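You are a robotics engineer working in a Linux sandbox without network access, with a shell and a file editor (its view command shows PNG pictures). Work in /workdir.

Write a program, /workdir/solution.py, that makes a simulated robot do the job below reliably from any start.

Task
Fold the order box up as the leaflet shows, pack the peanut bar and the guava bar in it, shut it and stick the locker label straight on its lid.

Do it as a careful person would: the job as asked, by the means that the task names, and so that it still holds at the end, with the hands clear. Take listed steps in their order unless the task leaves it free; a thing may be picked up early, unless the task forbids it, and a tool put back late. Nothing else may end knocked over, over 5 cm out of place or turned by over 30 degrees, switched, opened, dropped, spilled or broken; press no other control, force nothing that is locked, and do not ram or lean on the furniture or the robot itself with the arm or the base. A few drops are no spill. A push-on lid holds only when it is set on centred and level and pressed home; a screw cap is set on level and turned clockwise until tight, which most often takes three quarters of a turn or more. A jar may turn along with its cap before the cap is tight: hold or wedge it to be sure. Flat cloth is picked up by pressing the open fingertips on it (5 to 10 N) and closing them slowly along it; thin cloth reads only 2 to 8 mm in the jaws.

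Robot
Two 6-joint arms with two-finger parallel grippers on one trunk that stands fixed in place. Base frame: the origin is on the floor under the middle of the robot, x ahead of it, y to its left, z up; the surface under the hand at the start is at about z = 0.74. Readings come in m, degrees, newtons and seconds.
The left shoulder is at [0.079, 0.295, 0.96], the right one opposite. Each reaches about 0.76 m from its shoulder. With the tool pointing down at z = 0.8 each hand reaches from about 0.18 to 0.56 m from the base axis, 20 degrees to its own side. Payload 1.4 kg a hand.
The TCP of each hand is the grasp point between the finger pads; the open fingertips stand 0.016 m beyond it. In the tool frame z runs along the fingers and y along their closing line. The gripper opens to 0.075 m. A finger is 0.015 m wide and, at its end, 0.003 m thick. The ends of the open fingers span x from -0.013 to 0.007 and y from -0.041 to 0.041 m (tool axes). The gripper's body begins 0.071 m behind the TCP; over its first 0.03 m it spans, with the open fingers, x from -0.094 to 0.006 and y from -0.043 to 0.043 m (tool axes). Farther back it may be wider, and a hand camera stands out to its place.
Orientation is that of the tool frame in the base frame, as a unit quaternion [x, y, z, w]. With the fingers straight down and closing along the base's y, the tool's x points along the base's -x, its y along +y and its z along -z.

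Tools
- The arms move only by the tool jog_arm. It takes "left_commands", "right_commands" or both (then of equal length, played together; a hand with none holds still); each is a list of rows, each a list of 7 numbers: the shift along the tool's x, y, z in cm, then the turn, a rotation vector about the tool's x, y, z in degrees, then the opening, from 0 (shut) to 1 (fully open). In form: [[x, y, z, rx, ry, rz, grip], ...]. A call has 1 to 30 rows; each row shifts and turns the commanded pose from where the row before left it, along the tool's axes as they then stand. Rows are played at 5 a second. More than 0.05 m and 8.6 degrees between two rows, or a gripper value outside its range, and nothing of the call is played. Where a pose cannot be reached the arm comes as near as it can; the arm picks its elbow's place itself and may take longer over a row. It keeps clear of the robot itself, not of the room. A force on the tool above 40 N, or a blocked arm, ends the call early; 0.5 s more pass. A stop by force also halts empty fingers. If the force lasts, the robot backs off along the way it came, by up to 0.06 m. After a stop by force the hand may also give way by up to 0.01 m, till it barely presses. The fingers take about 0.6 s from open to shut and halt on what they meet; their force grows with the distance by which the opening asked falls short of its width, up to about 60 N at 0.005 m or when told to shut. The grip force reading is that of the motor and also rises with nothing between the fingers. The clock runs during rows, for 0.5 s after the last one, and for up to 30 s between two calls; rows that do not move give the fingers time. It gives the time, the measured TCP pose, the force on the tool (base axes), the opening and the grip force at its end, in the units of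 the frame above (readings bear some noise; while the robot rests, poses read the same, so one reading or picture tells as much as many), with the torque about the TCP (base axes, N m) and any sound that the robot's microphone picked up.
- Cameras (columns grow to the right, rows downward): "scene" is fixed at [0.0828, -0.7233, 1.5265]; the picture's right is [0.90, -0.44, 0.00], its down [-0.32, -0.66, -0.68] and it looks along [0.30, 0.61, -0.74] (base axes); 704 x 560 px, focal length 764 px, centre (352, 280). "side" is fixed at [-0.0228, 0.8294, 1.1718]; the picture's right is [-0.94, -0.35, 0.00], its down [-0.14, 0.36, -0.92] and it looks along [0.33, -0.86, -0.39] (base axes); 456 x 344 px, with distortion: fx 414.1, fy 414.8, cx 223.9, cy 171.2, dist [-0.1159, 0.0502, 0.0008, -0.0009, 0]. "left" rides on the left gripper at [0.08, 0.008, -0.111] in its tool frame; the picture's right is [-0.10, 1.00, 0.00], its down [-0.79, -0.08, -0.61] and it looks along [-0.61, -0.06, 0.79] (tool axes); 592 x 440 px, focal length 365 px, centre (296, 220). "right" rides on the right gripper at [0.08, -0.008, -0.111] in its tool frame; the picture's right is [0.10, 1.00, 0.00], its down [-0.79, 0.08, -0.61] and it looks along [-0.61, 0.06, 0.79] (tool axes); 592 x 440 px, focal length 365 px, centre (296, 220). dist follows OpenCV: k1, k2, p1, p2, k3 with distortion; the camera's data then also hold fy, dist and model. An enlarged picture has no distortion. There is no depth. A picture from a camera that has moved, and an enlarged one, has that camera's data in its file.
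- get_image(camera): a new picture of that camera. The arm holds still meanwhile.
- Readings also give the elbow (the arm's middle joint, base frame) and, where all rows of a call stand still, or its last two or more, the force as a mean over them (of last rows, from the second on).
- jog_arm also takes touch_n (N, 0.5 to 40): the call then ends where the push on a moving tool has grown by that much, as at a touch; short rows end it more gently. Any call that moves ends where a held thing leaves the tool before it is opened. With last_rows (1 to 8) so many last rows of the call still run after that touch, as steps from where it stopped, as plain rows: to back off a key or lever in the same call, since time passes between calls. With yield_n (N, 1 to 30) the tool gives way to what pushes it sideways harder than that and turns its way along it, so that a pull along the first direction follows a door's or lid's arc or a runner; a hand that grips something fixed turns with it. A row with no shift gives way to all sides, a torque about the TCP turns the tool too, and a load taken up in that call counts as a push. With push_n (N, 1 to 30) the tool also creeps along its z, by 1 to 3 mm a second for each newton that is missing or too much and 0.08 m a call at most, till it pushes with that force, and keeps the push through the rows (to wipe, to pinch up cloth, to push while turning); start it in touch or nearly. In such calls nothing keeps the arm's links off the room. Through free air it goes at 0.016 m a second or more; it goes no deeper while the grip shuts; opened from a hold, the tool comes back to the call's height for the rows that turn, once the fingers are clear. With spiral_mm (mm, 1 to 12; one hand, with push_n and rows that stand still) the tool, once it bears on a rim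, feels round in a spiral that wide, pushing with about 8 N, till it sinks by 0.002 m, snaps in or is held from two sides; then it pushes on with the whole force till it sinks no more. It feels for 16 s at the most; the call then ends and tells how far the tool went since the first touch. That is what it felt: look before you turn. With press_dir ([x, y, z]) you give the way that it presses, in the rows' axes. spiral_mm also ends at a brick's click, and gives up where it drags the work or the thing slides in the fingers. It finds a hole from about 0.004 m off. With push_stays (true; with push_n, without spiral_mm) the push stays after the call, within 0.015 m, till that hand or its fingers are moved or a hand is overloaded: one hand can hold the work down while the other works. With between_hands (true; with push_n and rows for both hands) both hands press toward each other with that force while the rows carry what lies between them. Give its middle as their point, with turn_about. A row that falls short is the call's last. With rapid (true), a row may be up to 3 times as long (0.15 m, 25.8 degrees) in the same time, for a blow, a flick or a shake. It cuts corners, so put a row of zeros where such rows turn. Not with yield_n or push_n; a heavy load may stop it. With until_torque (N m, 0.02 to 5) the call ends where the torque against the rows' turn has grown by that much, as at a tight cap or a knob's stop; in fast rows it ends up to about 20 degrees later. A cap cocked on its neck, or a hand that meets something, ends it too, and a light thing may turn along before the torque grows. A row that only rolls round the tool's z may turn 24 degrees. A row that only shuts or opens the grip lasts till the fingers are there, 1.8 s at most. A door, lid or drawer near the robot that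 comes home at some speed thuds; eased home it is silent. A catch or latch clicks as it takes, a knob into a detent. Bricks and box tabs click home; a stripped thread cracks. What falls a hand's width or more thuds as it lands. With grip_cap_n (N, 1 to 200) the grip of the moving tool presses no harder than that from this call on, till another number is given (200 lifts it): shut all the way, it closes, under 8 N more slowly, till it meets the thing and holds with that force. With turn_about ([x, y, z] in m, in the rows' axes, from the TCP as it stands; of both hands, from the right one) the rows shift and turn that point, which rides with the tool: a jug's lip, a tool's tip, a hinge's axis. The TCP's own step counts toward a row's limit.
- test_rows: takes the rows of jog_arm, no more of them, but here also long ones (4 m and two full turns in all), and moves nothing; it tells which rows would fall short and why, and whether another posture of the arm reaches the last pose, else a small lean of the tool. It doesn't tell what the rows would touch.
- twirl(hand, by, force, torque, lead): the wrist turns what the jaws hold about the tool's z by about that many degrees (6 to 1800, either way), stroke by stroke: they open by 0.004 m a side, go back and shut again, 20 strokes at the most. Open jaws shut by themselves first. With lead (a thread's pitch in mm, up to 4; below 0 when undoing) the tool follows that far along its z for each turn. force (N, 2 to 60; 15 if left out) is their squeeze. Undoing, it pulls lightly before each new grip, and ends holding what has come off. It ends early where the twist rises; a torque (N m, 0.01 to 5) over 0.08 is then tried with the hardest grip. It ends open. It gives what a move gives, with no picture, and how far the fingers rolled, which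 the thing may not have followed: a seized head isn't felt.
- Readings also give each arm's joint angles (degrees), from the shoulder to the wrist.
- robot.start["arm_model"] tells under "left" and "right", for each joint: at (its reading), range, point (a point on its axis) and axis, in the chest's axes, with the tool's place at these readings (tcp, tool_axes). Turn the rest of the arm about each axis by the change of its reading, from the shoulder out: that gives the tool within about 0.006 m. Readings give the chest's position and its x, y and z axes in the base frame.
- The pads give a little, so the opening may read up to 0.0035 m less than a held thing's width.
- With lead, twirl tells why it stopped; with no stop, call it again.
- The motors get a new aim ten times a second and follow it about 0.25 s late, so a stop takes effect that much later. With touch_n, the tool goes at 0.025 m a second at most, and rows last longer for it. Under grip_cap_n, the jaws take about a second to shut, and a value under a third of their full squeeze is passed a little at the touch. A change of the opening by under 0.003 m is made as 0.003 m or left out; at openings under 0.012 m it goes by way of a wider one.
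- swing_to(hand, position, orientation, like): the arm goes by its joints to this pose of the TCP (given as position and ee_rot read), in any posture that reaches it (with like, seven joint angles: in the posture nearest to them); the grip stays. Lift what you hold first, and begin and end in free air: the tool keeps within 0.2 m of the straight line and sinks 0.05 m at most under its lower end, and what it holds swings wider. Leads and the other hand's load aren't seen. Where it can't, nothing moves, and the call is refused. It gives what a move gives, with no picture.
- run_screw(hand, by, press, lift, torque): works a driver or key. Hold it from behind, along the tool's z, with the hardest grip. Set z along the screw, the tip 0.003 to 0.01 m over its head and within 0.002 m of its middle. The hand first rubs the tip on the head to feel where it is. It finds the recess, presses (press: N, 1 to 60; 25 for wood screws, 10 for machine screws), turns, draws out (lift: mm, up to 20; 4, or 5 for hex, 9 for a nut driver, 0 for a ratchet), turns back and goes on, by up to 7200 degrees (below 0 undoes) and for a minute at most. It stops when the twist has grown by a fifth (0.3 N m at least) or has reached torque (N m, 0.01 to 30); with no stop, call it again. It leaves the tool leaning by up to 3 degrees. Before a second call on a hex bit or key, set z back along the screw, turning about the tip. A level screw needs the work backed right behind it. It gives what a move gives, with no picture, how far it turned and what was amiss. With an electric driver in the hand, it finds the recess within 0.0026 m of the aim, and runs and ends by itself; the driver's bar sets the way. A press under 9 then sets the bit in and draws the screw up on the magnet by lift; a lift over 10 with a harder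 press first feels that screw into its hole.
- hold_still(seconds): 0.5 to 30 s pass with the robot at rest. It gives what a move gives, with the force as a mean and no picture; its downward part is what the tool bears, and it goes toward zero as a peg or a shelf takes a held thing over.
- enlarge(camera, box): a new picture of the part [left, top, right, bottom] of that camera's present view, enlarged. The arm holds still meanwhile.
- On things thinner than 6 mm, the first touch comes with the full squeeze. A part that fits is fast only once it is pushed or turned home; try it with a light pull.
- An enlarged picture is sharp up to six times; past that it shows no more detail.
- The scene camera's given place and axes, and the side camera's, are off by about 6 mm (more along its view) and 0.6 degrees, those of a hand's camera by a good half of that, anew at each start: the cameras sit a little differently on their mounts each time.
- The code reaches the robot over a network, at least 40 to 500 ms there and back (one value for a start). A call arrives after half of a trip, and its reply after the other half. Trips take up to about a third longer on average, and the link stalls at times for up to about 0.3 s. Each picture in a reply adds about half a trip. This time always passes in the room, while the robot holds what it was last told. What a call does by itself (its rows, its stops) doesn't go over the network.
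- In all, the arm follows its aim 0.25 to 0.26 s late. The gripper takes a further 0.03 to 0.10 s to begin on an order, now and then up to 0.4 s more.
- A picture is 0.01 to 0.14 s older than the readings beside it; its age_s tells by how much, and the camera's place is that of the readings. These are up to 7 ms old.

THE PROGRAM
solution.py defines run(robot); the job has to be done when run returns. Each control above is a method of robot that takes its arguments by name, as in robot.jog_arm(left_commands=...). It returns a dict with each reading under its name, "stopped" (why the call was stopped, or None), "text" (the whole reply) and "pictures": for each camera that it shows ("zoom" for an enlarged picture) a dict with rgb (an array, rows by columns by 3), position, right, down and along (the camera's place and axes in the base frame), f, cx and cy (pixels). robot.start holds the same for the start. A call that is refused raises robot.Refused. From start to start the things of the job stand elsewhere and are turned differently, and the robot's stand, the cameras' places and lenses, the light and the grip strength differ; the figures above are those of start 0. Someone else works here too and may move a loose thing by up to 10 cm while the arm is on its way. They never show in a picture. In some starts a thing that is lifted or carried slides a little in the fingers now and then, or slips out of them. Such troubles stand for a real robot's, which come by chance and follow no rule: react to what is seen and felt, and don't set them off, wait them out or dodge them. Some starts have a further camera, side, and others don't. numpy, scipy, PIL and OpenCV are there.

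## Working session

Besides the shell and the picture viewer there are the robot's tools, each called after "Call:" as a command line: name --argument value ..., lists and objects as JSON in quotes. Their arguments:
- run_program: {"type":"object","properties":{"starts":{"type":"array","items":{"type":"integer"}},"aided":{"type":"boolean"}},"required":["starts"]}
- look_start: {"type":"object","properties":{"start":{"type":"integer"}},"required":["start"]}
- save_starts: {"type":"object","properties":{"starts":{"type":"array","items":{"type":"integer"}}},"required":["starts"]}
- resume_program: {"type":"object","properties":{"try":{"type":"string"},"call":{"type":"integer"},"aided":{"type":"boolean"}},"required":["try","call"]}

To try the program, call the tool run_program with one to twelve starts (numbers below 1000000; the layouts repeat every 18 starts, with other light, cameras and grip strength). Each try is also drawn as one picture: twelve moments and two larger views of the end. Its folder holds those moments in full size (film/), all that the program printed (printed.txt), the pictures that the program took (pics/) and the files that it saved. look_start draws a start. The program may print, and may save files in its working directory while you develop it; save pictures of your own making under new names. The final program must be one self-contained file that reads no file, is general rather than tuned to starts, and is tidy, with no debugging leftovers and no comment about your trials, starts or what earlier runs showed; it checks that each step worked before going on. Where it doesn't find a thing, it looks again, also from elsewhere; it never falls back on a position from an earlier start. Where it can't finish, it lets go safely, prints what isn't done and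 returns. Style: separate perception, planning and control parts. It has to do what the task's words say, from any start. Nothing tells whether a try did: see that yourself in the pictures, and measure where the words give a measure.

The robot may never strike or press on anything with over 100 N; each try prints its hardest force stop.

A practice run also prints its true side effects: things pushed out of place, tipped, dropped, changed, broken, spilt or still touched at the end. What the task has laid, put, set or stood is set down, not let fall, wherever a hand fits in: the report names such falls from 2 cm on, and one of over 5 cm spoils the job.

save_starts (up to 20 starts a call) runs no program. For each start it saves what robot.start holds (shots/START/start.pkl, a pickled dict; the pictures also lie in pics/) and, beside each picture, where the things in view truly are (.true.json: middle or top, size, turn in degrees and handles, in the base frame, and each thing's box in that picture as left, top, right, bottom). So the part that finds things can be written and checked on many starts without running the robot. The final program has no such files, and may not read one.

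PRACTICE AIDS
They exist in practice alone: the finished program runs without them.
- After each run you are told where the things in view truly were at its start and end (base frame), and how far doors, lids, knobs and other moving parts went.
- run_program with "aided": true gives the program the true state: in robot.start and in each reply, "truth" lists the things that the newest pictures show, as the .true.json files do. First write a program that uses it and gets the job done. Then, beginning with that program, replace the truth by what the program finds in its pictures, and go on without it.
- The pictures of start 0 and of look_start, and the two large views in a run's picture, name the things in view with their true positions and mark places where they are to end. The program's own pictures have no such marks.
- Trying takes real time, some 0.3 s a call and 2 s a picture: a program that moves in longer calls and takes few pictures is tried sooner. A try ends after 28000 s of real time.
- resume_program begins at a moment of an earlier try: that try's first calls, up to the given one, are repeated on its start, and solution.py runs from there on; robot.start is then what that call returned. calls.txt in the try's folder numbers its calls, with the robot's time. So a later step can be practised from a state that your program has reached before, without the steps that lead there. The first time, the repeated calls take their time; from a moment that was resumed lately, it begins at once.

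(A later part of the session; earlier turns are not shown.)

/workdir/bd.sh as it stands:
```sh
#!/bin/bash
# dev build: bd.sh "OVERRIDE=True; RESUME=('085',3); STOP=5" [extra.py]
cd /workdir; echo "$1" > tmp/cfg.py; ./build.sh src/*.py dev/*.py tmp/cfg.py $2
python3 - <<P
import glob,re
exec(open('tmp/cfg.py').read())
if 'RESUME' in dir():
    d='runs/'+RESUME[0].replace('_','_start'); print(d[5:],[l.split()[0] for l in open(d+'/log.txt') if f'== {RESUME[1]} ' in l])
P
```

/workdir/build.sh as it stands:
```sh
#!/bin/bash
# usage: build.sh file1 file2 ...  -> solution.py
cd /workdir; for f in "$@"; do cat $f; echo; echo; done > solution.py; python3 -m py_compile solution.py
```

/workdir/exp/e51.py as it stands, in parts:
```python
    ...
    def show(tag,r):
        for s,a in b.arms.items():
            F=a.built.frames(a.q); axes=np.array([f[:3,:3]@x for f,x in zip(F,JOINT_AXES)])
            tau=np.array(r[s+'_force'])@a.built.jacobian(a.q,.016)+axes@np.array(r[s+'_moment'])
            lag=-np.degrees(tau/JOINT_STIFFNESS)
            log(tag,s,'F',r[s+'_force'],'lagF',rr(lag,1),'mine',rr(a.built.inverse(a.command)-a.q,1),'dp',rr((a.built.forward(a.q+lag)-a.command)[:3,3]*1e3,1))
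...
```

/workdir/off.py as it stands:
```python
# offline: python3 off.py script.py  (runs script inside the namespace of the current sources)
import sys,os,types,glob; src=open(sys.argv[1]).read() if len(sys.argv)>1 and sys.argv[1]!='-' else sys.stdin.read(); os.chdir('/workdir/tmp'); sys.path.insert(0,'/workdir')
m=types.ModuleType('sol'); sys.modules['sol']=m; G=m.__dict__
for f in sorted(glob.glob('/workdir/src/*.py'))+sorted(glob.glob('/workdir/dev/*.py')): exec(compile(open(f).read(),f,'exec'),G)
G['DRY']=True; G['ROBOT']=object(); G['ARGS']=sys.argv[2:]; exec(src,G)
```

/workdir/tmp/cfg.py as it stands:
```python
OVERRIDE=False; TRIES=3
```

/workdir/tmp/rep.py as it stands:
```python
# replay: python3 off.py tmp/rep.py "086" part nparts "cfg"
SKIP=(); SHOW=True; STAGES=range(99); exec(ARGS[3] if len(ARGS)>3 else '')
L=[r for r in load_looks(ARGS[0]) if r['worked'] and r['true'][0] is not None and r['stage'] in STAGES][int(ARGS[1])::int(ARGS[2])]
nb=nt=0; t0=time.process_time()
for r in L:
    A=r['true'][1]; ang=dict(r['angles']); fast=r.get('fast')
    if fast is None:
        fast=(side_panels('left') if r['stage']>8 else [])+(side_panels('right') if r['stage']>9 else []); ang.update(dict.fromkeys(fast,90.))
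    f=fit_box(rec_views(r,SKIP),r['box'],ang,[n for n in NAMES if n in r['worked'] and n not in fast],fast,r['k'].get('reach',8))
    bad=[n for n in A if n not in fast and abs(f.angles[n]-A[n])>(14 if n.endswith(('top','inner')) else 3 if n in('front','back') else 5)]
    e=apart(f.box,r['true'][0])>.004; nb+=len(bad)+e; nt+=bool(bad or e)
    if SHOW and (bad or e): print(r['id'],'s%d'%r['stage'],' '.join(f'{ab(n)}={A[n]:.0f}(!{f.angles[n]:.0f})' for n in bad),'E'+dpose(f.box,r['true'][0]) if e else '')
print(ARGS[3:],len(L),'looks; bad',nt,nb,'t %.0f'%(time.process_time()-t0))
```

```bash
cd /workdir && cat dev/c_replay.py dev/a_util.py rep.sh; awk '$1>=148 && $1<=198' runs/097_start41/log.txt | cut -c1-150; python3 - <<'E'
import pickle
L=pickle.load(open('runs/097_start41/looks.pkl','rb'))
print([(p[0],p[1][:2]) for p in L['pics'] if p[0]>160])
E
```

```text
def load_looks(pat):
    out=[]
    for d in sorted(x for p in pat.split() for x in glob.glob(f'/workdir/runs/{p}*')):
        if not os.path.exists(d+'/looks.pkl'): continue
        P=pickle.load(open(d+'/looks.pkl','rb')); files=sorted(glob.glob(d+'/pics/*_zoom.json'),key=lambda f:int(os.path.basename(f).split('_')[0]))
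        m={p[0]:f for p,f in zip(P['pics'][::-1],files[::-1])}
        for r in P['looks']:
            r['id']=os.path.basename(d).replace('start','')+':%d'%r['n']
            for v in r['views']: v['file']=m.get(v['pic'][0])
            if all(v['file'] for v in r['views']): out.append(r)
    return out
def rec_balls(r):
    B=[arm_balls(Chain(s,nudge(v[3])),q,o) for s,(q,o,v) in r['arms'].items()]
    return np.vstack([np.column_stack(b) for b in B])
def rec_views(r,skip=()):
    o=[]
    for v in r['views']:
        n,cam,f,cx,cy=v['pic']
        if cam in skip: continue
        w=View(dict(rgb=cv2.imread(v['file'][:-5]+'.png')[...,::-1],f=f,cx=cx,cy=cy),v['place'],v['white'],v['doubt'],rec_balls(r)); w.cam=cam; o.append(w)
    return o
def pic(run,n):
    d=glob.glob(f'/workdir/runs/{run.replace("_","_start")}')[0]; P=pickle.load(open(d+'/looks.pkl','rb')); files=sorted(glob.glob(d+'/pics/*_zoom.png'),key=lambda f:int(os.path.basename(f).split('_')[0]))
    (n,cam,f,cx,cy),fn=min(zip(P['pics'][::-1],files[::-1]),key=lambda e:abs(e[0][0]-n)); J=json.load(open(fn[:-4]+'.json'))
    white=[v['white'] for r in P['looks'] for v in r['views'] if v['pic'][1]==cam][0]
    v=View(dict(rgb=cv2.imread(fn)[...,::-1],f=f,cx=cx,cy=cy),P.get('places',{}).get(n,camera_pose(J)),white); v.cam=cam; v.tag=f'{run}:{n}{cam}'; return v
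def show(*spec,n=None,W=None):
    vs=[pic(r,k) for r,ks in zip(spec[::2],spec[1::2]) for k in ks]; montage([overlay(v) for v in vs],[v.tag for v in vs],n,W); return vs
def ck(run,n):
    global JOB,V
    JOB,V=Uk(open('/workdir/runs/%s/ck_%d.pkl'%(run.replace('_','_start'),n),'rb')).load(); return JOB
import pickle, time, os, sys, traceback, glob, json
np.set_printoptions(precision=3,suppress=True,linewidth=200)
DRY=False
TN={'front':'front wall','back':'back wall','lid':'lid','tuck':'tuck flap'}
for _k in SIDES: TN.update({_k+' front ear':_k+' front ear',_k+' back ear':_k+' back ear',_k+' wing':_k+' lid wing',_k+' outer':_k+' outer wall',_k+' top':_k+' wall top',_k+' inner':_k+' inner wall'})
ab=lambda k:''.join(w[0] for w in k.split()) if ' ' in k else k
rr=lambda v,n=0:','.join(f'{x:.{n}f}' for x in np.ravel(v))
yawof=lambda B:np.degrees(np.arctan2(B[1,0],B[0,0]))
FLAT0=dict.fromkeys(PANELS,0.)
def start_truth(S):
    o={}
    for f in glob.glob(f'/workdir/shots/{S%18}/pics/*.true.json'):
        T=json.load(open(f)); o.update({t['name']:t for t in (T if isinstance(T,list) else T['things'])})
    return o
def overlay(view,frames=None,seen=None,col=(0,255,0),im=None):
    if im is None: im=np.ascontiguousarray(np.clip(view.image*200,0,255).astype(np.uint8)[...,::-1])
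    for n,q in PANELS.items() if frames else ():
        P=apply(frames[n],q.outline)
        if apply(inv(view.place),P)[:,2].min()>0.01: cv2.polylines(im,[np.round(view.project(P)*8).astype(np.int32)],True,col,1,cv2.LINE_AA,3)
    if seen is not None:
        for uv,f,c in zip(view.project(seen.points+seen.across*(seen.offset*seen.found*MM)[:,None]),seen.found,seen.covered): cv2.circle(im,tuple(np.round(np.clip(uv,-99,999)*8).astype(int).tolist()),10,(0,255,0) if f else (255,128,0) if c else (0,0,255),-1,cv2.LINE_AA,3)
    return im
def montage(ims,tags=None,n=None,W=None):
    n=n or (min(3,len(ims)) if len(ims)!=4 else 2); W=W or min(700,1400//n); H=W*3//4; o=np.zeros((H*-(-len(ims)//n),W*n,3),np.uint8)
    for i,im in enumerate(ims):
        f=min(W/im.shape[1],H/im.shape[0]); im=cv2.resize(im,None,fx=f,fy=f,interpolation=cv2.INTER_AREA)[:H,:W].copy()
        if tags: cv2.putText(im,str(tags[i]),(4,16),0,.5,(0,255,255),1)
        o[i//n*H:i//n*H+im.shape[0],i%n*W:i%n*W+im.shape[1]]=im
    cv2.imwrite('/workdir/tmp/m.png',o)
DBG=[]
cd /workdir; export MALLOC_MMAP_THRESHOLD_=1000000000 MALLOC_TRIM_THRESHOLD_=1000000000 OMP_NUM_THREADS=1 OPENBLAS_NUM_THREADS=1; (python3 off.py tmp/rep.py "$1" 0 2 "$2" > tmp/d1.txt &  python3 off.py tmp/rep.py "$1" 1 2 "$2" > tmp/d2.txt; wait); sort -t: -k1,1 -k2,2n tmp/d1.txt tmp/d2.txt
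148 242s    look 0.94 front=88 lfe=-16 rfe=-16
148 242s == 3 back wall (real 437 cpu 60)
148 242s  # back_wall_folds R (30, 15) c3.1  | hold L (10, 190, 1.5, 0) c0.3 
167 274s    look 0.91 back=137 lbe=-3 rbe=-3
172 277s    look 0.89 back=139
177 279s    look 0.88 lbe=-8 rbe=-8
186 282s    look 0.77 box 323,70,-13.4 back=100 lbe=-1 rbe=-1
195 289s    look 0.47 box 272,81,-29.0 E18.7,-8.4,6.8 front=94? back=84(!93) rbe=-1(!56)
196 295s   >> right hand out of reach, approached as far as the arm can: row 2 (row 2: the arm would meet the robot's body; 
197 295s    regain right -69,-39,-50 
198 296s    regain left 3,-4,-0 
198 296s   FAIL a move ended early: out of reach ['raise_wall', 'lead', 'follow', '_play']
198 296s EXC Failure('no arm reaches there') [('attempt', 2343), ('free_hands', 2356), ('withdraw', 2064), ('best', 997), ('ranked', 981)]
198 296s end real 543 cpu 73 pics 123
[(164, 'sc'), (165, 'si'), (166, 'le'), (167, 'ri'), (169, 'sc'), (170, 'si'), (171, 'le'), (172, 'ri'), (174, 'sc'), (175, 'si'), (176, 'le'), (177, 'ri'), (179, 'sc'), (180, 'si'), (181, 'le'), (182, 'ri'), (183, 'sc'), (184, 'si'), (185, 'le'), (186, 'ri'), (188, 'sc'), (189, 'si'), (190, 'le'), (191, 'ri'), (192, 'sc'), (193, 'si'), (194, 'le'), (195, 'ri')]
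```

```bash
cd /workdir && python3 off.py <<'E'
show('097_41',(164,169,174,179,165,170,175,180),n=4,W=400)
E
```

```text
(no output)
```

View /workdir/tmp/m.png

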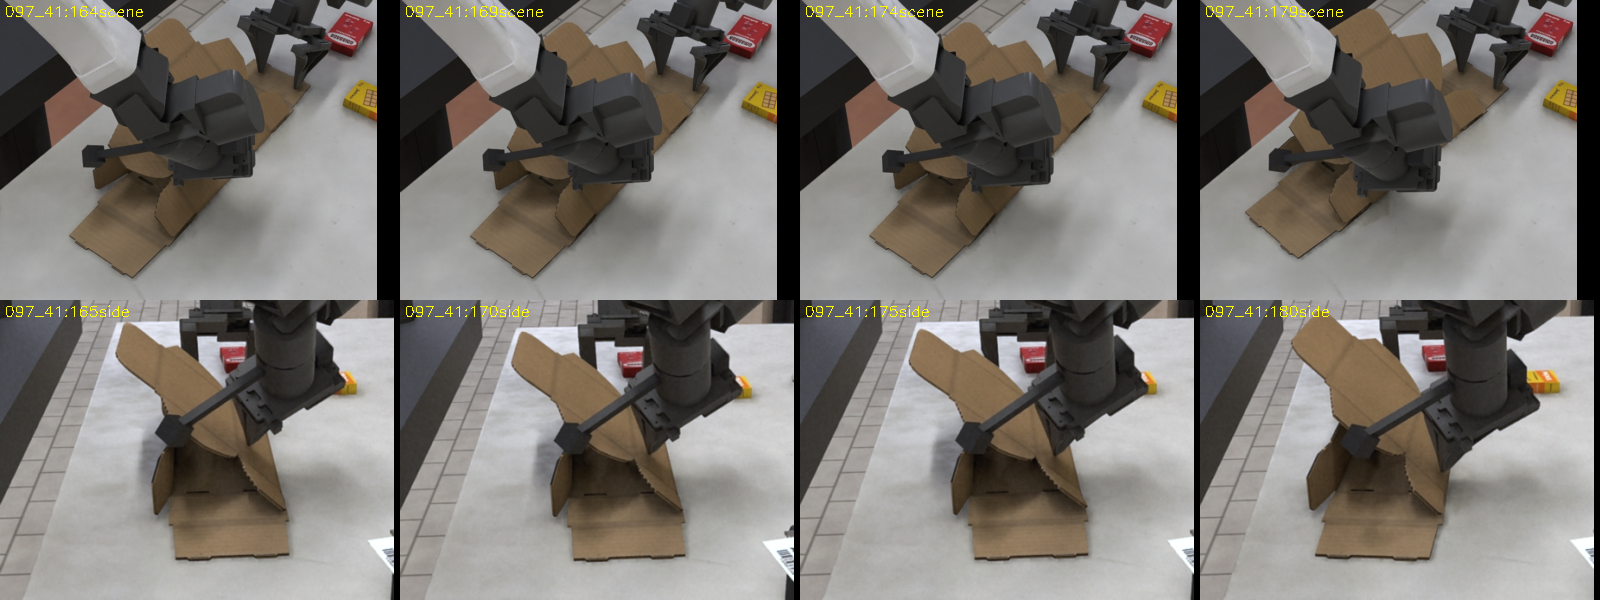

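```bash
cd /workdir && grep -n -A8 "^def wall_press" src_old3/f1_moves.py | tail -6; grep -n -A3 "^EAR_SWEEPS" src_old3/f1_moves.py; diff <(sed -n '/^def ear_folds/,/return moves/p' src_old3/f1_moves.py) <(sed -n '/^def ear_folds/,/return moves/p' src/f1_moves.py); python3 sm.py 088 3 7 | sed -E 's/ ?[lr]fe=-?[0-9]+(\(![-0-9]+\)|\?)?//g; s/ ?[lr]be=-[0-9]+(\(![-0-9]+\)|\?)?//g; s/;( ?;)+/;/g'
```

```text
225-    point = apply(turn_about(hinge.pivot, hinge.axis, angle - step.angles[name]), step.tip[:3, 3])
226-    ears = {"%s %s ear" % (side, name): min(0.0, 2.2 * (EARS_LANDED + 2 - angle)) for side in SIDES}
227-    return Step(pose(step.tip[:3, :3], point), 0.0, force * hinge.ray(angle + 100), {name: angle, **ears})
228-
229-
230-# The left hand's heading and lean as it sweeps an ear from 0 to 150 degrees, clear of lid and wing
231:EAR_SWEEPS = {"front": [(60, -12, 0), (45, -18, 0), (30, -20, 8), (15, -20, 16), (15, -20, 24), (15, -14, 24), (15, -12, 24)],
232-              "back": [(0, -18, 48), (0, -26, 45), (0, -35, 35), (0, -35, 32), (-10, -32, 30), (-25, -32, 16), (-35, -32, 12)]}
233-
234-
6c6
<     states = [{name: angle, wall: np.interp(angle, [0, 25, 90, 150], [world.angles[wall], 90, 87, 74])} for angle, _, _ in course]
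---
>     states = [{name: angle, wall: np.interp(angle, [0, 25, 100, 150], [world.angles[wall], 91, 89, 80])} for angle, _, _ in course]
11c11
<             heading, ahead, out = (np.interp(angle, np.linspace(0, 150, 7), column) for column in zip(*EAR_SWEEPS[wall]))
---
>             heading, ahead, out = looked_up(EAR_SWEEPS[wall], angle)
S0: [3]; #153 back_wall_folds L c3.2; back=141(!133) lid=2(!13); back=146; back=149; back=90; [4]; #190 ear_folds L c1.1; back=77? lbe=90 lw=-4; [5]; #204 ear_folds L c1.2 lbe:2@10; lw=0?; front=83? lid=-1? lw=-4; [6]; #218 ear_folds R c1.0; box 374,34,5.7 back=74? lw=0? rbe=85; [7]; #237 ear_folds R c0.4; lw=-4; lw=0?; **13@362 stopped in row 11 (left hand): limit at 40 N ; **15@461 the guava bar slipped out of the fingers; **19@675 the label doesn't stay where it is; **19@700 the label doesn't stay where it is; **19@700 EXC; FINAL label 1,-2,58 yaw 13 tilt 2 lw=99 lt=93 li=86 rw=101; 1286s real 2271 cpu 104 pics 369
S1: **0@90 the hands' cameras don't show the flat box; **0@175 the hands' cameras don't show the flat box; **0@260 the hands' cameras don't show the flat box; **0@260 EXC; 462s real 499 cpu 18 pics 150
S6: [3]; #165 back_wall_folds R c3.1; back=142; back=146; back=149; back=90; [4]; #202 box_returns L c0.0; box 388,92,0.1 back=88; #218 ear_folds L c1.6 lw:5@7; box 400,85,-7.3 back=81? lbe=78; [5]; #240 box_returns L c0.0; lw=3; box 385,91,-0.4; #256 ear_folds L c0.5; lw=0?; front=83; [6]; #274 ear_folds R c1.3; lw=3; box 383,93,-1.2 back=75? rbe=92; [7]; #295 ear_folds R c1.0 rbe:2@10; lw=0?; **19@659 out of reach; **19@671 out of reach; **19@686 out of reach; **19@686 EXC; FINAL label 11,-356,73 yaw -35 tilt 0 rw=102; 1319s real 2316 cpu 109 pics 346
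S7: [3]; #191 back_wall_folds R c3.1; box 363,29,-7.8 back=136(!130) lid=1(!10); box 358,30,-9.2; box 354,31,-10.5 back=139; box 346,33,-12.8 E4.5,0.7,1.9 front=94(!101); box 340,34,-14.9; back=140; back=144; box 338,35,-15.5 back=130; [4]; #256 box_returns L c11.0 lid:-14@2 tuck:-11@0; look 0.50 back=84(!131); box 383,28,0.6 back=82; #276 ear_folds L c1.9 lw:4@7; front=92?; back=75? lbe=92; [5]; #297 ear_folds L c1.1 margin5; front=84?; [6]; #309 ear_folds R c1.2; box 383,29,0.1 rbe=93; [7]; #329 ear_folds R c0.7 margin7; back=74?; front=86?; **14@514 the peanut bar isn't in the fingers; **18@678 the tuck flap isn't inside the front wall; **18@707 the box doesn't stay where it is; **18@736 the box doesn't stay where it is; **18@736 EXC; 1191s real 2136 cpu 121 pics 402
S8: [3]; #179 back_wall_folds R c3.1; look 0.44 box 348,36,-3.5 E0.9,7.2,0.3 TILT12 bottom=12(!1) back=13; box 347,28,-3.6 bottom=0 back=24?; back=140; back=144; back=147; back=89; [4]; #222 box_returns L c0.0; box 385,41,0.2; #237 ear_folds L c2.3; front=90?; box 354,34,8.8 back=87? lbe=24 lw=-80(!1) lo=-3; lw=-80(!0) lo=0?; #271 box_returns L c0.0; front=92 lw=-80(!0) lo=-3; box 384,41,0.5 front=90 lw=-80(!0); #285 ear_folds L c0.7 lfe:5@8; lw=1? lo=0?; back=85? lw=-80(!0); back=78? lbe=94 lw=-80(!6) lo=-3; [5]; #304 ear_folds L c0.3; lw=1? lo=0?; front=86; [6]; #325 ear_folds R c1.2; lw=-80(!1); lw=-80(!0); lw=0? rbe=93; [7]; #344 ear_folds R c0.9 margin8; front=85?; **19@750 out of reach; **19@760 EXC; FINAL label 2,-0,57 yaw -9 tilt 2 lw=102 rw=101; 1295s real 2416 cpu 106 pics 362
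S11: **2@88 no arm reaches there; **2@96 no arm reaches there; **2@100 no arm reaches there; **2@100 EXC; 207s real 380 cpu 38 pics 62
S12: [3]; #149 back_wall_folds L c6.5 lw:1@3; back=140 lid=3; back=144; back=148; box 377,39,0.4 back=89; [4]; #186 ear_folds L c1.6 lw:5@13; box 367,33,3.6 E7.3,0.1,-2.5 lbe=12(!25) lw=-81(!0) lo=-3; box 360,32,5.8 back=88? lw=-81(!1); #209 box_returns L c0.0; lw=-81(!1) lo=0?; box 383,34,-0.1 lw=-81(!1); #223 ear_folds L c0.5 lfe:4@9; lw=2?; back=86? lw=-81(!2) lo=-3; box 378,33,1.6 back=78? lbe=99 lw=-81(!2); [5]; #243 ear_folds L c1.0 lbe:2@11; lw=2?; front=89?; [6]; #255 ear_folds R c4.3 feeder:5@1; lw=-81(!2); lbe=99(!93) lw=1?; rbe=93; [7]; #276 ear_folds R c0.7; front=86?; **14@429 the peanut bar slipped out of the fingers; **19@705 the label isn't seen; **19@754 the label isn't seen; **19@754 EXC; FINAL label 162,-207,-2 yaw 15 tilt 180 rw=102; 1324s real 2201 cpu 85 pics 388
S17: [3]; #170 back_wall_folds R c5.3 rw:4@3; back=139 lid=3; back=143; back=147; back=89; [4]; #207 box_returns L c0.0; box 384,105,-0.2; #222 ear_folds L c1.3; back=87?; box 401,93,-10.9 back=82? lbe=48; lw=12(!0); #254 box_returns L c0.0; box 385,104,-0.3 front=86; #269 ear_folds L c7.9 lw:-3@5; lid=-0?; back=77? lbe=90; [5]; #287 ear_folds L c-0.2; front=83; [6]; #300 ear_folds R c0.9; box 399,106,3.7 front=78? rbe=82; [7]; #321 ear_folds R c0.0; front=82?; **12@413 the side wall sprang back; **12@485 the side wall sprang back; **12@525 the side wall sprang back; **12@525 EXC; 897s real 1571 cpu 94 pics 296
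```

```bash
cd /workdir && ./bd.sh "OVERRIDE=True; TRIES=1; RESUME=('097_48',4); STOP=5; WATCH={4:dict(names=['back','lid','left wing','left back ear'],cams=['side'],min=8,r=.11)}"; cat tmp/esw2.py | head -40; cat tmp/sweep.py
```

```text
097_start48 ['198']
exec(open('/workdir/tmp/sweep.py').read())
jobs=[setup(S) for S in (8,16,17)]
ways=list(product(range(-180,180,10),range(-66,11,6),range(0,70,6))); ways=[w for w in ways if np.hypot(w[1],w[2])<72]
Rs=np.array([hand(h,(a,o)) for h,a,o in ways]); angs=[-25,10,40,70,100,125,150]; C=[]; INFO=[]
for j in jobs: j.world.angles.update({s+' front ear':-20. for s in SIDES})
name='left back ear'
for ang in angs:
    wall=np.interp(ang,[0,25,100,150],[88,91,90,84]); st={name:ang,'back':wall}; F=panel_frames({**jobs[0].world.angles,**st}); fr=F[name]; tips=[]; c0=[]; info=[]
    point=apply(fr,[.066,.09,0])+.038*unit(fr[:3,1]*[1,1,0]); point[2]=.0105
    wing=apply(F['left wing'],PANELS['left wing'].edges[:,:3]); lid=panel_block('lid',F['lid'])
    for R in Rs:
        t0=standing(R,point); t,p=against(fr,name,t0,-unit(fr[:3,2]*[1,1,0])); tips.append(t); off=gap(t,t0)[0]
        ratio=(p[0]-.0565)/max(p[1]-.09,.005); info.append([ratio,off*1e3]); c0.append(6*max(0,ratio*abs(cos(ang))-(.5 if ang<90 else .8))**2+(off/.03)**2)
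    tips=np.array(tips); tot=np.array(c0); room=np.full(len(Rs),np.nan)
    for j,side in product(jobs,SIDES):
        T=j.world.box@(tips if side=='left' else mirror_local(tips)); push=1.5*fr[:3,2]*[1,SIGN[side],1]
        c,q=j.planner.costs(side,T[:,None],0.,np.tile(push,(len(T),1,1)),[Step(None,angles={side+' back ear':ang,'back':wall})],[side+' back ear'])
        tot=tot+c/6
        if j is jobs[0] and side=='left':
            ok=np.isfinite(c); room[ok]=ball_gaps(arm_balls(j.hands.arms[side].chain,q[ok,0],0.),(apply(j.world.box,wing),.0015))
    tot=tot+np.nan_to_num(4*crowding(room,.03)); C.append(tot); INFO.append(np.column_stack([info,room*1e3]))
for k in (.7,):
    for a,i in enumerate(dp(C,Rs,k)): print(angs[a],ways[i],'%.2f'%C[a][i],rr(INFO[a][i],1),'best',ways[C[a].argmin()],'%.2f'%C[a].min(),rr(INFO[a][C[a].argmin()],1))
def setup(S,y=None,x=.386):
    global JOB,ROBOT; dev_init(); ROBOT=R=D(); R.start=pickle.load(open(f'/workdir/shots/{S}/start.pkl','rb')); R.Refused=KeyError
    job=JOB=Job(R); w=job.world; V.truth={k:dict(v,n=0) for k,v in start_truth(S).items()}
    w.label=truething('label'); w.table_edge,w.leaflet=pickle.load(open('/workdir/tmp/lay.pkl','rb'))[S]; w.angles.update(front=89,back=89); w.box=work_place(w); return job
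def dp(C,Rs,k):
    # C[angle][i]; smoothness k per (30 deg)^2
    ok=[np.argsort(c)[:min(400,np.isfinite(c).sum())] for c in C]; acc=C[0][ok[0]]; back=[]
    for a in range(1,len(C)):
        d=np.degrees(np.arccos(np.clip((np.einsum('aij,bij->ab',Rs[ok[a-1]],Rs[ok[a]])-1)/2,-1,1)))
        T=acc[:,None]+k*(d/30)**2; back.append(T.argmin(0)); acc=T.min(0)+C[a][ok[a]]
    i=acc.argmin(); path=[i]
    for b in back[::-1]: i=b[i]; path.append(i)
    return [ok[a][i] for a,i in enumerate(path[::-1])]
MIR=np.diag([1,-1,1.])
def mirror_local(T):
    M=pose(MIR); return M@T@M
```

Call:
resume_program --try "097_start48" --call 198 --aided true

```text
start 48: the program ran to its end; ended at 390 s after 41 calls; force stops 0; side effects: ob box right inner is still touched; picture: runs/098_start48/film.png
truly, at the start (base frame, m): order box middle [0.401, 0.138, 0.741], turned -79.0 degrees; peanut bar middle [0.453, 0.428, 0.748], turned 72.0 degrees; order box inside top [0.405, 0.139, 0.743], turned -79.0 degrees; guava bar middle [0.572, 0.396, 0.748], turned 25.0 degrees; locker label middle [0.559, -0.233, 0.815], turned -71.0 degrees; order box right front ear middle [0.341, 0.009, 0.741], turned to -0.0 degrees (shut 90.0, open 0.0); order box front wall middle [0.318, 0.121, 0.741], turned to 0.0 degrees (shut 90.0, open 0.0); order box right outer wall middle [0.425, 0.018, 0.741], turned to -0.0 degrees (shut 90.0, open 0.0); order box right wall top middle [0.432, -0.014, 0.741], turned to 0.0 degrees (shut 90.0, open 0.0); order box right inner wall middle [0.438, -0.045, 0.741], turned to 0.0 degrees (shut 90.0, open 0.0); order box left front ear middle [0.296, 0.234, 0.741], turned to -0.0 degrees (shut 90.0, open 0.0); order box right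 back ear middle [0.506, 0.042, 0.741], turned to 0.0 degrees (shut 90.0, open 0.0); order box back wall middle [0.485, 0.155, 0.741], turned to -0.0 degrees (shut 90.0, open 0.0); order box left outer wall middle [0.377, 0.258, 0.741], turned to -0.0 degrees (shut 90.0, open 0.0); order box left wall top middle [0.371, 0.29, 0.741], turned to 0.0 degrees (shut 90.0, open 0.0); order box left inner wall middle [0.364, 0.321, 0.741], turned to 0.0 degrees (shut 90.0, open 0.0)
truly, at the end (base frame, m): order box middle [0.385, 0.04, 0.742], turned -92.0 degrees; peanut bar middle [0.453, 0.428, 0.748], turned 72.0 degrees; order box inside top [0.389, 0.04, 0.743], turned -92.0 degrees; guava bar middle [0.572, 0.396, 0.748], turned 25.0 degrees; locker label middle [0.559, -0.233, 0.815], turned -71.0 degrees; order box right inner wall middle [0.379, -0.146, 0.741], turned to 0.2 degrees (shut 90.0, open 0.0); order box right wall top middle [0.38, -0.115, 0.741], turned to -0.2 degrees (shut 90.0, open 0.0); order box left wall top middle [0.39, 0.195, 0.742], turned to -0.1 degrees (shut 90.0, open 0.0); order box left inner wall middle [0.391, 0.227, 0.742], turned to -0.0 degrees (shut 90.0, open 0.0); order box left outer wall middle [0.389, 0.163, 0.742], turned to 0.1 degrees (shut 90.0, open 0.0); order box left back ear middle [0.441, 0.148, 0.773], turned to 36.5 degrees (shut 90.0, open 0.0); order box right outer wall middle [0.381, -0.082, 0.742], turned to -0.0 degrees (shut 90.0, open 0.0); order box left front ear middle [0.324, 0.156, 0.769], turned to -14.9 degrees (shut 90.0, open 0.0); order box right back ear middle [0.451, -0.077, 0.766], turned to -9.9 degrees (shut 90.0, open 0.0); order box right front ear middle [0.317, -0.072, 0.769],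 turned to -14.9 degrees (shut 90.0, open 0.0); order box left lid wing middle [0.484, 0.14, 0.848], turned to 0.1 degrees (shut 90.0, open 0.0)
truly, parts that move: order box right front ear turns from 90 (shut) to 0 (open) degrees: -0 at the start, -32 to -0 on the way, -14.9 at the end; order box front wall turns from 90 (shut) to 0 (open) degrees: 0 at the start, 0 to 147.5 on the way, 87.7 at the end; order box right outer wall turns from 90 (shut) to 0 (open) degrees: -0 at the start, -0 to 2.3 on the way, -0 at the end; order box right wall top turns from 90 (shut) to 0 (open) degrees: 0 at the start, -0.2 to 1.4 on the way, -0.2 at the end; order box right inner wall turns from 90 (shut) to 0 (open) degrees: 0 at the start, 0 to 1 on the way, 0.2 at the end; order box left front ear turns from 90 (shut) to 0 (open) degrees: -0 at the start, -32 to -0 on the way, -14.9 at the end; order box right back ear turns from 90 (shut) to 0 (open) degrees: 0 at the start, -23.4 to 0.3 on the way, -9.9 at the end; order box back wall turns from 90 (shut) to 0 (open) degrees: -0 at the start, -0 to 146.2 on the way, 69 at the end
```

```bash
cd /workdir; cut -d' ' -f1,3- runs/098*/log.txt | cut -c1-130 | sed 's/  */ /g'
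```

```text
198 == 4 left back ear (real 0 cpu 1)
198 # ear_folds L (0, 0) c0.0 | hold same
204 0 lw=0 lbe=-10 tip 90,158,46 e -2,1,-2 f 0.6,-0.2,0.0 o0 B-0.2,-0.2,0.0 t0
206 1 back=86 lw=0 lbe=-10 tip 91,122,12 e -1,1,-1 f 1.0,-0.7,-0.3 o0 B-0.3,-0.2,0.0 t0
208 2 back=86 lw=0 lbe=-7 tip 83,124,16 e 2,0,3 f 0.3,-0.9,-0.8 o0 B-0.3,-0.2,0.0 t0
210 3 lw=0 lbe=15 tip 58,127,14 e -2,-2,1 f -0.3,-0.3,-0.2 o0 B-0.2,-0.2,0.0 t0
212 4 lw=0 lbe=37 tip 41,126,14 e -4,-1,1 f -0.1,-1.3,-0.7 o0 B-0.2,-0.2,0.0 t0
214 5 lw=0 lbe=55 tip 27,120,13 e -6,-1,-1 f 1.3,-2.5,-0.9 o0 B-0.2,-0.2,0.0 t0
216 6 lw=0 lbe=62 tip 12,108,11 e -12,-2,-3 f 2.6,-2.7,-0.5 o0 B-0.2,-0.2,0.0 t0
218 7 lbe=69 tip 7,95,9 e -11,-1,-4 f 2.7,-2.7,-0.3 o0 B0.2,0.2,-0.3 t0
220 8 lbe=69 tip 9,82,8 e -10,0,-5 f 3.5,-3.5,-0.8 o0 B3.9,0.8,-1.2 t0
222 9 back=69 lbe=36 tip 26,67,13 e -1,-1,-0 f 2.1,-1.2,-0.0 o0 B6.6,0.8,-1.9 t0
225 10 back=69 lbe=36 tip 42,60,16 e 6,1,2 f -0.5,0.6,0.5 o0 B6.6,0.8,-1.9 t0
227 11 back=69 lbe=36 tip 32,72,14 e 7,3,1 f -1.1,-0.2,0.1 o0 B6.6,0.8,-1.9 t0
229 12 lbe=36 tip 23,85,16 e 4,-0,3 f -0.8,0.5,0.1 o0 B6.7,0.9,-1.8 t0
231 13 lw=0 lbe=36 tip 24,104,13 e 4,1,0 f -0.6,0.4,-0.1 o0 B6.7,0.9,-1.8 t0
233 14 lw=0 lbe=36 tip 23,115,12 e 1,1,-1 f 0.4,-0.4,0.1 o0 B6.8,0.8,-2.0 t0
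235 15 lw=0 lbe=36 tip 22,150,48 e 1,1,-0 f 1.5,-1.5,-0.5 o0 B6.8,0.8,-2.0 t0
239 look 0.94 box 390,41,-1.6 back=69? lbe=36
239 EXC Failure("it didn't hold") [('attempt', 2348), ('expect', 2301)]
239 end real 81 cpu 3 pics 146
```

```bash
cd /workdir && grep -h "back_wall_folds" runs/097*/log.txt runs/088_start7/log.txt | cut -d' ' -f5- ; grep -h "leaflet " runs/097_start39/log.txt; cat src/c0_world.py src/f3_places.py
```

```text
back_wall_folds L (-30, 15) c3.4  | hold R (10, -190, 1.5, 0) c0.3 
back_wall_folds R (0, 0) c1.5  | hold L (10, 190, 1.5, 0) c0.3 
back_wall_folds L (30, 0) c2.5  | hold R (12, -93.0, 1.5, 90) c0.5 
back_wall_folds R (-30, 15) c5.5 rw:4@3 | hold L (10, 190, 1.5, 0) c0.3 
back_wall_folds R (-30, 0) c1.5  | hold L (12, -93.0, 1.5, 90) c0.5 
back_wall_folds R (30, 15) c3.1  | hold L (10, 190, 1.5, 0) c0.3 
back_wall_folds L (30, 30) c12.6 lw:1@3 | hold R (10, -190, 1.5, 0) c0.2 
back_wall_folds R (60, 15) c5.5 rw:5@2 | hold L (10, 190, 1.5, 0) c0.3 
back_wall_folds L (-60, 15) c5.6 lw:5@2 | hold R (10, -190, 1.5, 0) c0.3 
back_wall_folds R (30, 30) c4.9  | hold L (10, 190, 1.5, 0) c0.3 
back_wall_folds R (30, 15) c3.1  | hold L (10, 190, 1.5, 0) c0.3 
back_wall_folds R (90, 0) c1.9  | hold L (12, -93.0, 1.5, 90) c0.5 
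back_wall_folds R (-30, 0) c3.4  | hold same
16 8s    edge 0.182 leaflet 556,181,24.0
66 75s    edge 0.182 leaflet 565,191,24.0
# ----------------------------------------------------------------------------------------------
# The work place
# ----------------------------------------------------------------------------------------------

BARS = ("peanut bar", "guava bar")
BAR = np.array([0.085, 0.052, 0.017])
FEEDER = np.array([0.143, 0.12, 0.075])  # with the label that stands out from it
SHELF_FRONT, SHELF_TOP = 0.15, 0.894  # both arms stand on this shelf


class Failure(Exception):
    """A step that didn't work or can't be made."""


@dataclass
class Block:
    frame: np.ndarray
    half: np.ndarray
    berth: float = 0.025  # the room that an arm should leave to it
    weight: float = 4.0

    def gaps(self, balls):
        local = np.abs(apply(inv(self.frame).astype(np.float32), balls[0])) - np.float32(self.half)
        x, y, z = np.moveaxis(local, -1, 0)
        outside = np.sqrt(np.maximum(x, 0) ** 2 + np.maximum(y, 0) ** 2 + np.maximum(z, 0) ** 2)
        return outside + np.minimum(np.maximum(np.maximum(x, y), z), 0) - balls[1]


class World:
    """What is known of the work place."""

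    crease_strength = 0.9  # N m for each metre of crease

    def __init__(self):
        self.box = None
        self.angles = dict.fromkeys(PANELS, 0.0)
        self.worked = set()  # the creases that have been bent since they were last seen
        self.fast = set()  # and those that can't move any more
        self.bars = {}  # the poses of those that aren't packed
        self.carried = None
        self.label = None  # its pose on the feeder, with x toward the feeder
        self.leaflet = None
        self.table_edge = None

    def blocks(self):
        """The things that stand in an arm's way, apart from the box."""
        blocks = {name: Block(bar, BAR / 2, 0.012, 2.0) for name, bar in self.bars.items() if name != self.carried}
        if self.label is not None:
            blocks["feeder"] = Block(self.label @ pose(p=(0.048, 0, -FEEDER[2] / 2)), FEEDER / 2)
        if self.leaflet is not None:
            blocks["leaflet"] = Block(self.leaflet @ pose(rot(Y, 20)) @ pose(p=(0.05, 0, 0.14)), np.array([0.05, 0.23, 0.15]))
        return blocks

    def frames(self, **moved):
        return panel_frames({**self.angles, **moved}, self.box)

    def corners(self):
        return np.vstack([apply(frame, PANELS[name].outline) for name, frame in self.frames().items()])
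RIM = EDGES[EDGES[:, 6] > 0][::4, :3]  # points round the flat blank
NEAR_RIM = RIM[RIM[:, 0] < 0.115]  # those that stay low once the lid is up
BLANK_MIDDLE = pose(p=(0.05, 0.0, 0.0))


def lying(x, y, yaw=0.0, height=CARD / 2):
    return pose(rot(Z, yaw), (x, y, TABLE + height))


def rim_gaps(block, boxes, rim=RIM):
    return block.gaps((apply(np.array(boxes), rim), 0.0)).min(axis=-1)


def blank_costs(world, boxes, berth):
    """How near the flat blank comes, in each of these poses, to what stands on the table for good."""
    blocks = [block for name, block in world.blocks().items() if name not in BARS] + [SHELF]
    return sum(crowding(rim_gaps(block, boxes), berth) for block in blocks)


def work_place(world):
    """Where both hands can get at the box from all sides. While the lid lies back, it needs room before the leaflet."""
    xs, ys = np.arange(0.352, 0.39, 0.004), np.arange(0.03, 0.108, 0.005)
    boxes = np.array([lying(x, y) for x, y in product(xs, ys)])
    is_open, blocks = world.angles["back"] < 60, world.blocks()
    costs = ((((0.374 if is_open else 0.386, 0.03) - boxes[:, :2, 3]) / (0.02, 0.05)) ** 2).sum(axis=1)
    costs += 14 * crowding(rim_gaps(blocks["feeder"], boxes, NEAR_RIM), 0.1)
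    if is_open and "leaflet" in blocks:
        costs += crowding(rim_gaps(blocks["leaflet"], boxes), 0.04) + 300 * np.maximum(0, -rim_gaps(blocks["leaflet"], boxes))
    return boxes[costs.argmin()]


def first_place_costs(world, boxes):
    """How ill each pose of the flat blank suits the first fold, for which a finger needs table before its front edge."""
    boxes, goal = np.array(boxes), work_place(world)
    front = apply(boxes, np.array([[-0.1153, -0.06, 0], [-0.1153, 0.06, 0]]))[..., 0]
    yaws = np.array([yaw_of(box) for box in boxes])
    return ((((boxes - goal)[:, :2, 3] / [0.07, 0.05]) ** 2).sum(axis=1) + (yaws / 16) ** 2 + 4 * blank_costs(world, boxes, 0.015)
            + 6 * crowding(front.mean(axis=1) - world.table_edge, 0.042) + 60 * crowding(front.max(axis=1) - SHELF_FRONT, 0.075))


def first_places(world):
    """The poses of the flat blank that promise most for the first fold."""
    boxes = [lying(*place) for place in product(np.arange(0.3, 0.47, 0.008), np.arange(-0.03, 0.16, 0.03), range(-24, 25, 8))]
    return [boxes[i] for i in np.argsort(first_place_costs(world, boxes))[:14]]


def blank_course(world, goal):
    """Poses through which the flat blank slides to the goal."""
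    start, goal = world.box @ BLANK_MIDDLE, goal @ BLANK_MIDDLE
    distance, angle = gap(start, goal)
    shares, courses = np.linspace(0, 1, int(max(distance / 0.02, angle / 8)) + 2)[1:], []
    for detour in product(np.arange(-0.06, 0.07, 0.02), repeat=2):
        course = [shifted(blend(start, goal, s), sin(180 * s) * np.r_[detour, 0]) @ inv(BLANK_MIDDLE) for s in shares]
        courses.append((blank_costs(world, course, 0.02).sum() + 10 * np.hypot(*detour), course))
    return min(courses, key=lambda entry: entry[0])[1]


def slides(world, course, side):
    """Ways for one hand to press on its own end of the flat blank and to take it through these poses."""
    moves, press, boxes = [], 6.0, np.array([world.box] + course)
    spots = [(u, s * v) for s in (1, -1) for u, v in ((0, 185), (0, 122), (35, 185), (-35, 185), (-86, 60), (-85, 115), (85, 115), (170, 55), (250, 30))]
    for spot, heading, lean in product(spots, (-40, 0, 40), product((0, -20, -35), (0, 20))):
        points = apply(boxes, np.array([*spot, 1.5]) * MM)
        aside = (SIGN[side] * (points - (boxes @ BLANK_MIDDLE)[:, :3, 3])[:, 1]).min()
        if aside > 0.07 and points[:, 0].min() > world.table_edge + 0.03:
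            tips = standing(hand(heading, (lean[0], SIGN[side] * lean[1])), points)
            steps = [Step(shifted(tips[0], 0.04 * Z)), Step(shifted(tips[0], 0.005 * Z)), Step(tips[0], push=-press * Z, pace=0.003)]
            steps += [Step(tip, push=press * (0.38 * unit(way) - Z)) for tip, way in zip(tips[1:], np.diff(points, axis=0))]
            steps += [steps[-1], Step(tips[-1], push=-press * Z), Step(tips[-1]), Step(shifted(tips[-1], 0.04 * Z))]
            moves.append(Move(side, steps, (np.hypot(*lean) / 45) ** 2 + (heading / 120) ** 2 + 0.1 / aside, (spot, heading, lean)))
    return moves


def box_returns(world, goal):
    """Ways to pinch the front wall, once that is up, and to take the box to the goal."""
    hinge, angle, moves = Hinge(world, "front"), world.angles["front"], []
    for side, flip, slant, along in product(SIDES, (1, -1), (-20, 0, 20, 40), (38, -38)):
        tip = pose(astride(hinge, angle, flip, SIGN[side] * slant), hinge.point(along, 38, angle))
        boxes = [blend(world.box, goal, share) for share in span(0, 1, 0.3)]
        steps = [Step(drawn_back(tip, 0.05), 0.034), Step(tip, 0.034, exact=True), Step(tip, squeeze=25.0)]
        steps += [Step(box @ inv(world.box) @ tip, box=box) for box in boxes]
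        last = steps[-1]
        steps += [replace(last, exact=True), replace(last, opening=0.034, squeeze=FULL_GRIP), Step(drawn_back(last.tip, 0.05), 0.034, box=goal)]
        moves.append(Move(side, steps, (slant / 50) ** 2, (flip, slant, along)))
    return moves


def needed_room(world, course):
    """Points of the table that the box passes on its course and that the fingers need round it afterward."""
    work = work_place(world)
    boxes = course + [blend(course[-1], work, s) for s in (0.5, 1.0)]
    margins = grid(np.linspace(-0.07, 0.09, 6), np.linspace(-0.26, 0.26, 15), 0.0).reshape(-1, 3)
    return np.vstack([apply(np.array(boxes), RIM).reshape(-1, 3), apply(work, margins)])


def bar_room(bar, points):
    return Block(bar, BAR / 2).gaps((points, 0.0)).min()


def bar_rests(world, name, points):
    """Free places for a bar, clear of these points, each with a cost. From those near the robot it can't be packed."""
    others = [block for other, block in world.blocks().items() if other != name]
    outline, goals = grid(np.linspace(-0.06, 0.05, 6), np.linspace(-0.04, 0.04, 4), 0.0).reshape(-1, 3), []
    for x, y, sign in product(np.arange(0.32, 0.58, 0.03), np.arange(0.24, 0.5, 0.03), (1, -1)):
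        goal = lying(x, sign * y, 0, BAR[2] / 2)
        room = min([bar_room(goal, points)] + [rim_gaps(block, [goal], outline)[0] - block.berth for block in others])
        if room > 0.012 and x > world.table_edge + 0.08:
            goals.append((crowding(room, 0.04) + 4 * gap(goal, world.bars[name])[0] + 3 * np.hypot(x - 0.44, y - 0.33), goal))
    goals.sort(key=lambda entry: entry[0])
    near = [(cost + 5, goal) for cost, goal in goals if goal[0, 3] < 0.4]
    return [entry for entry in goals if entry[1][0, 3] > 0.4][:7] + near[:3]
```

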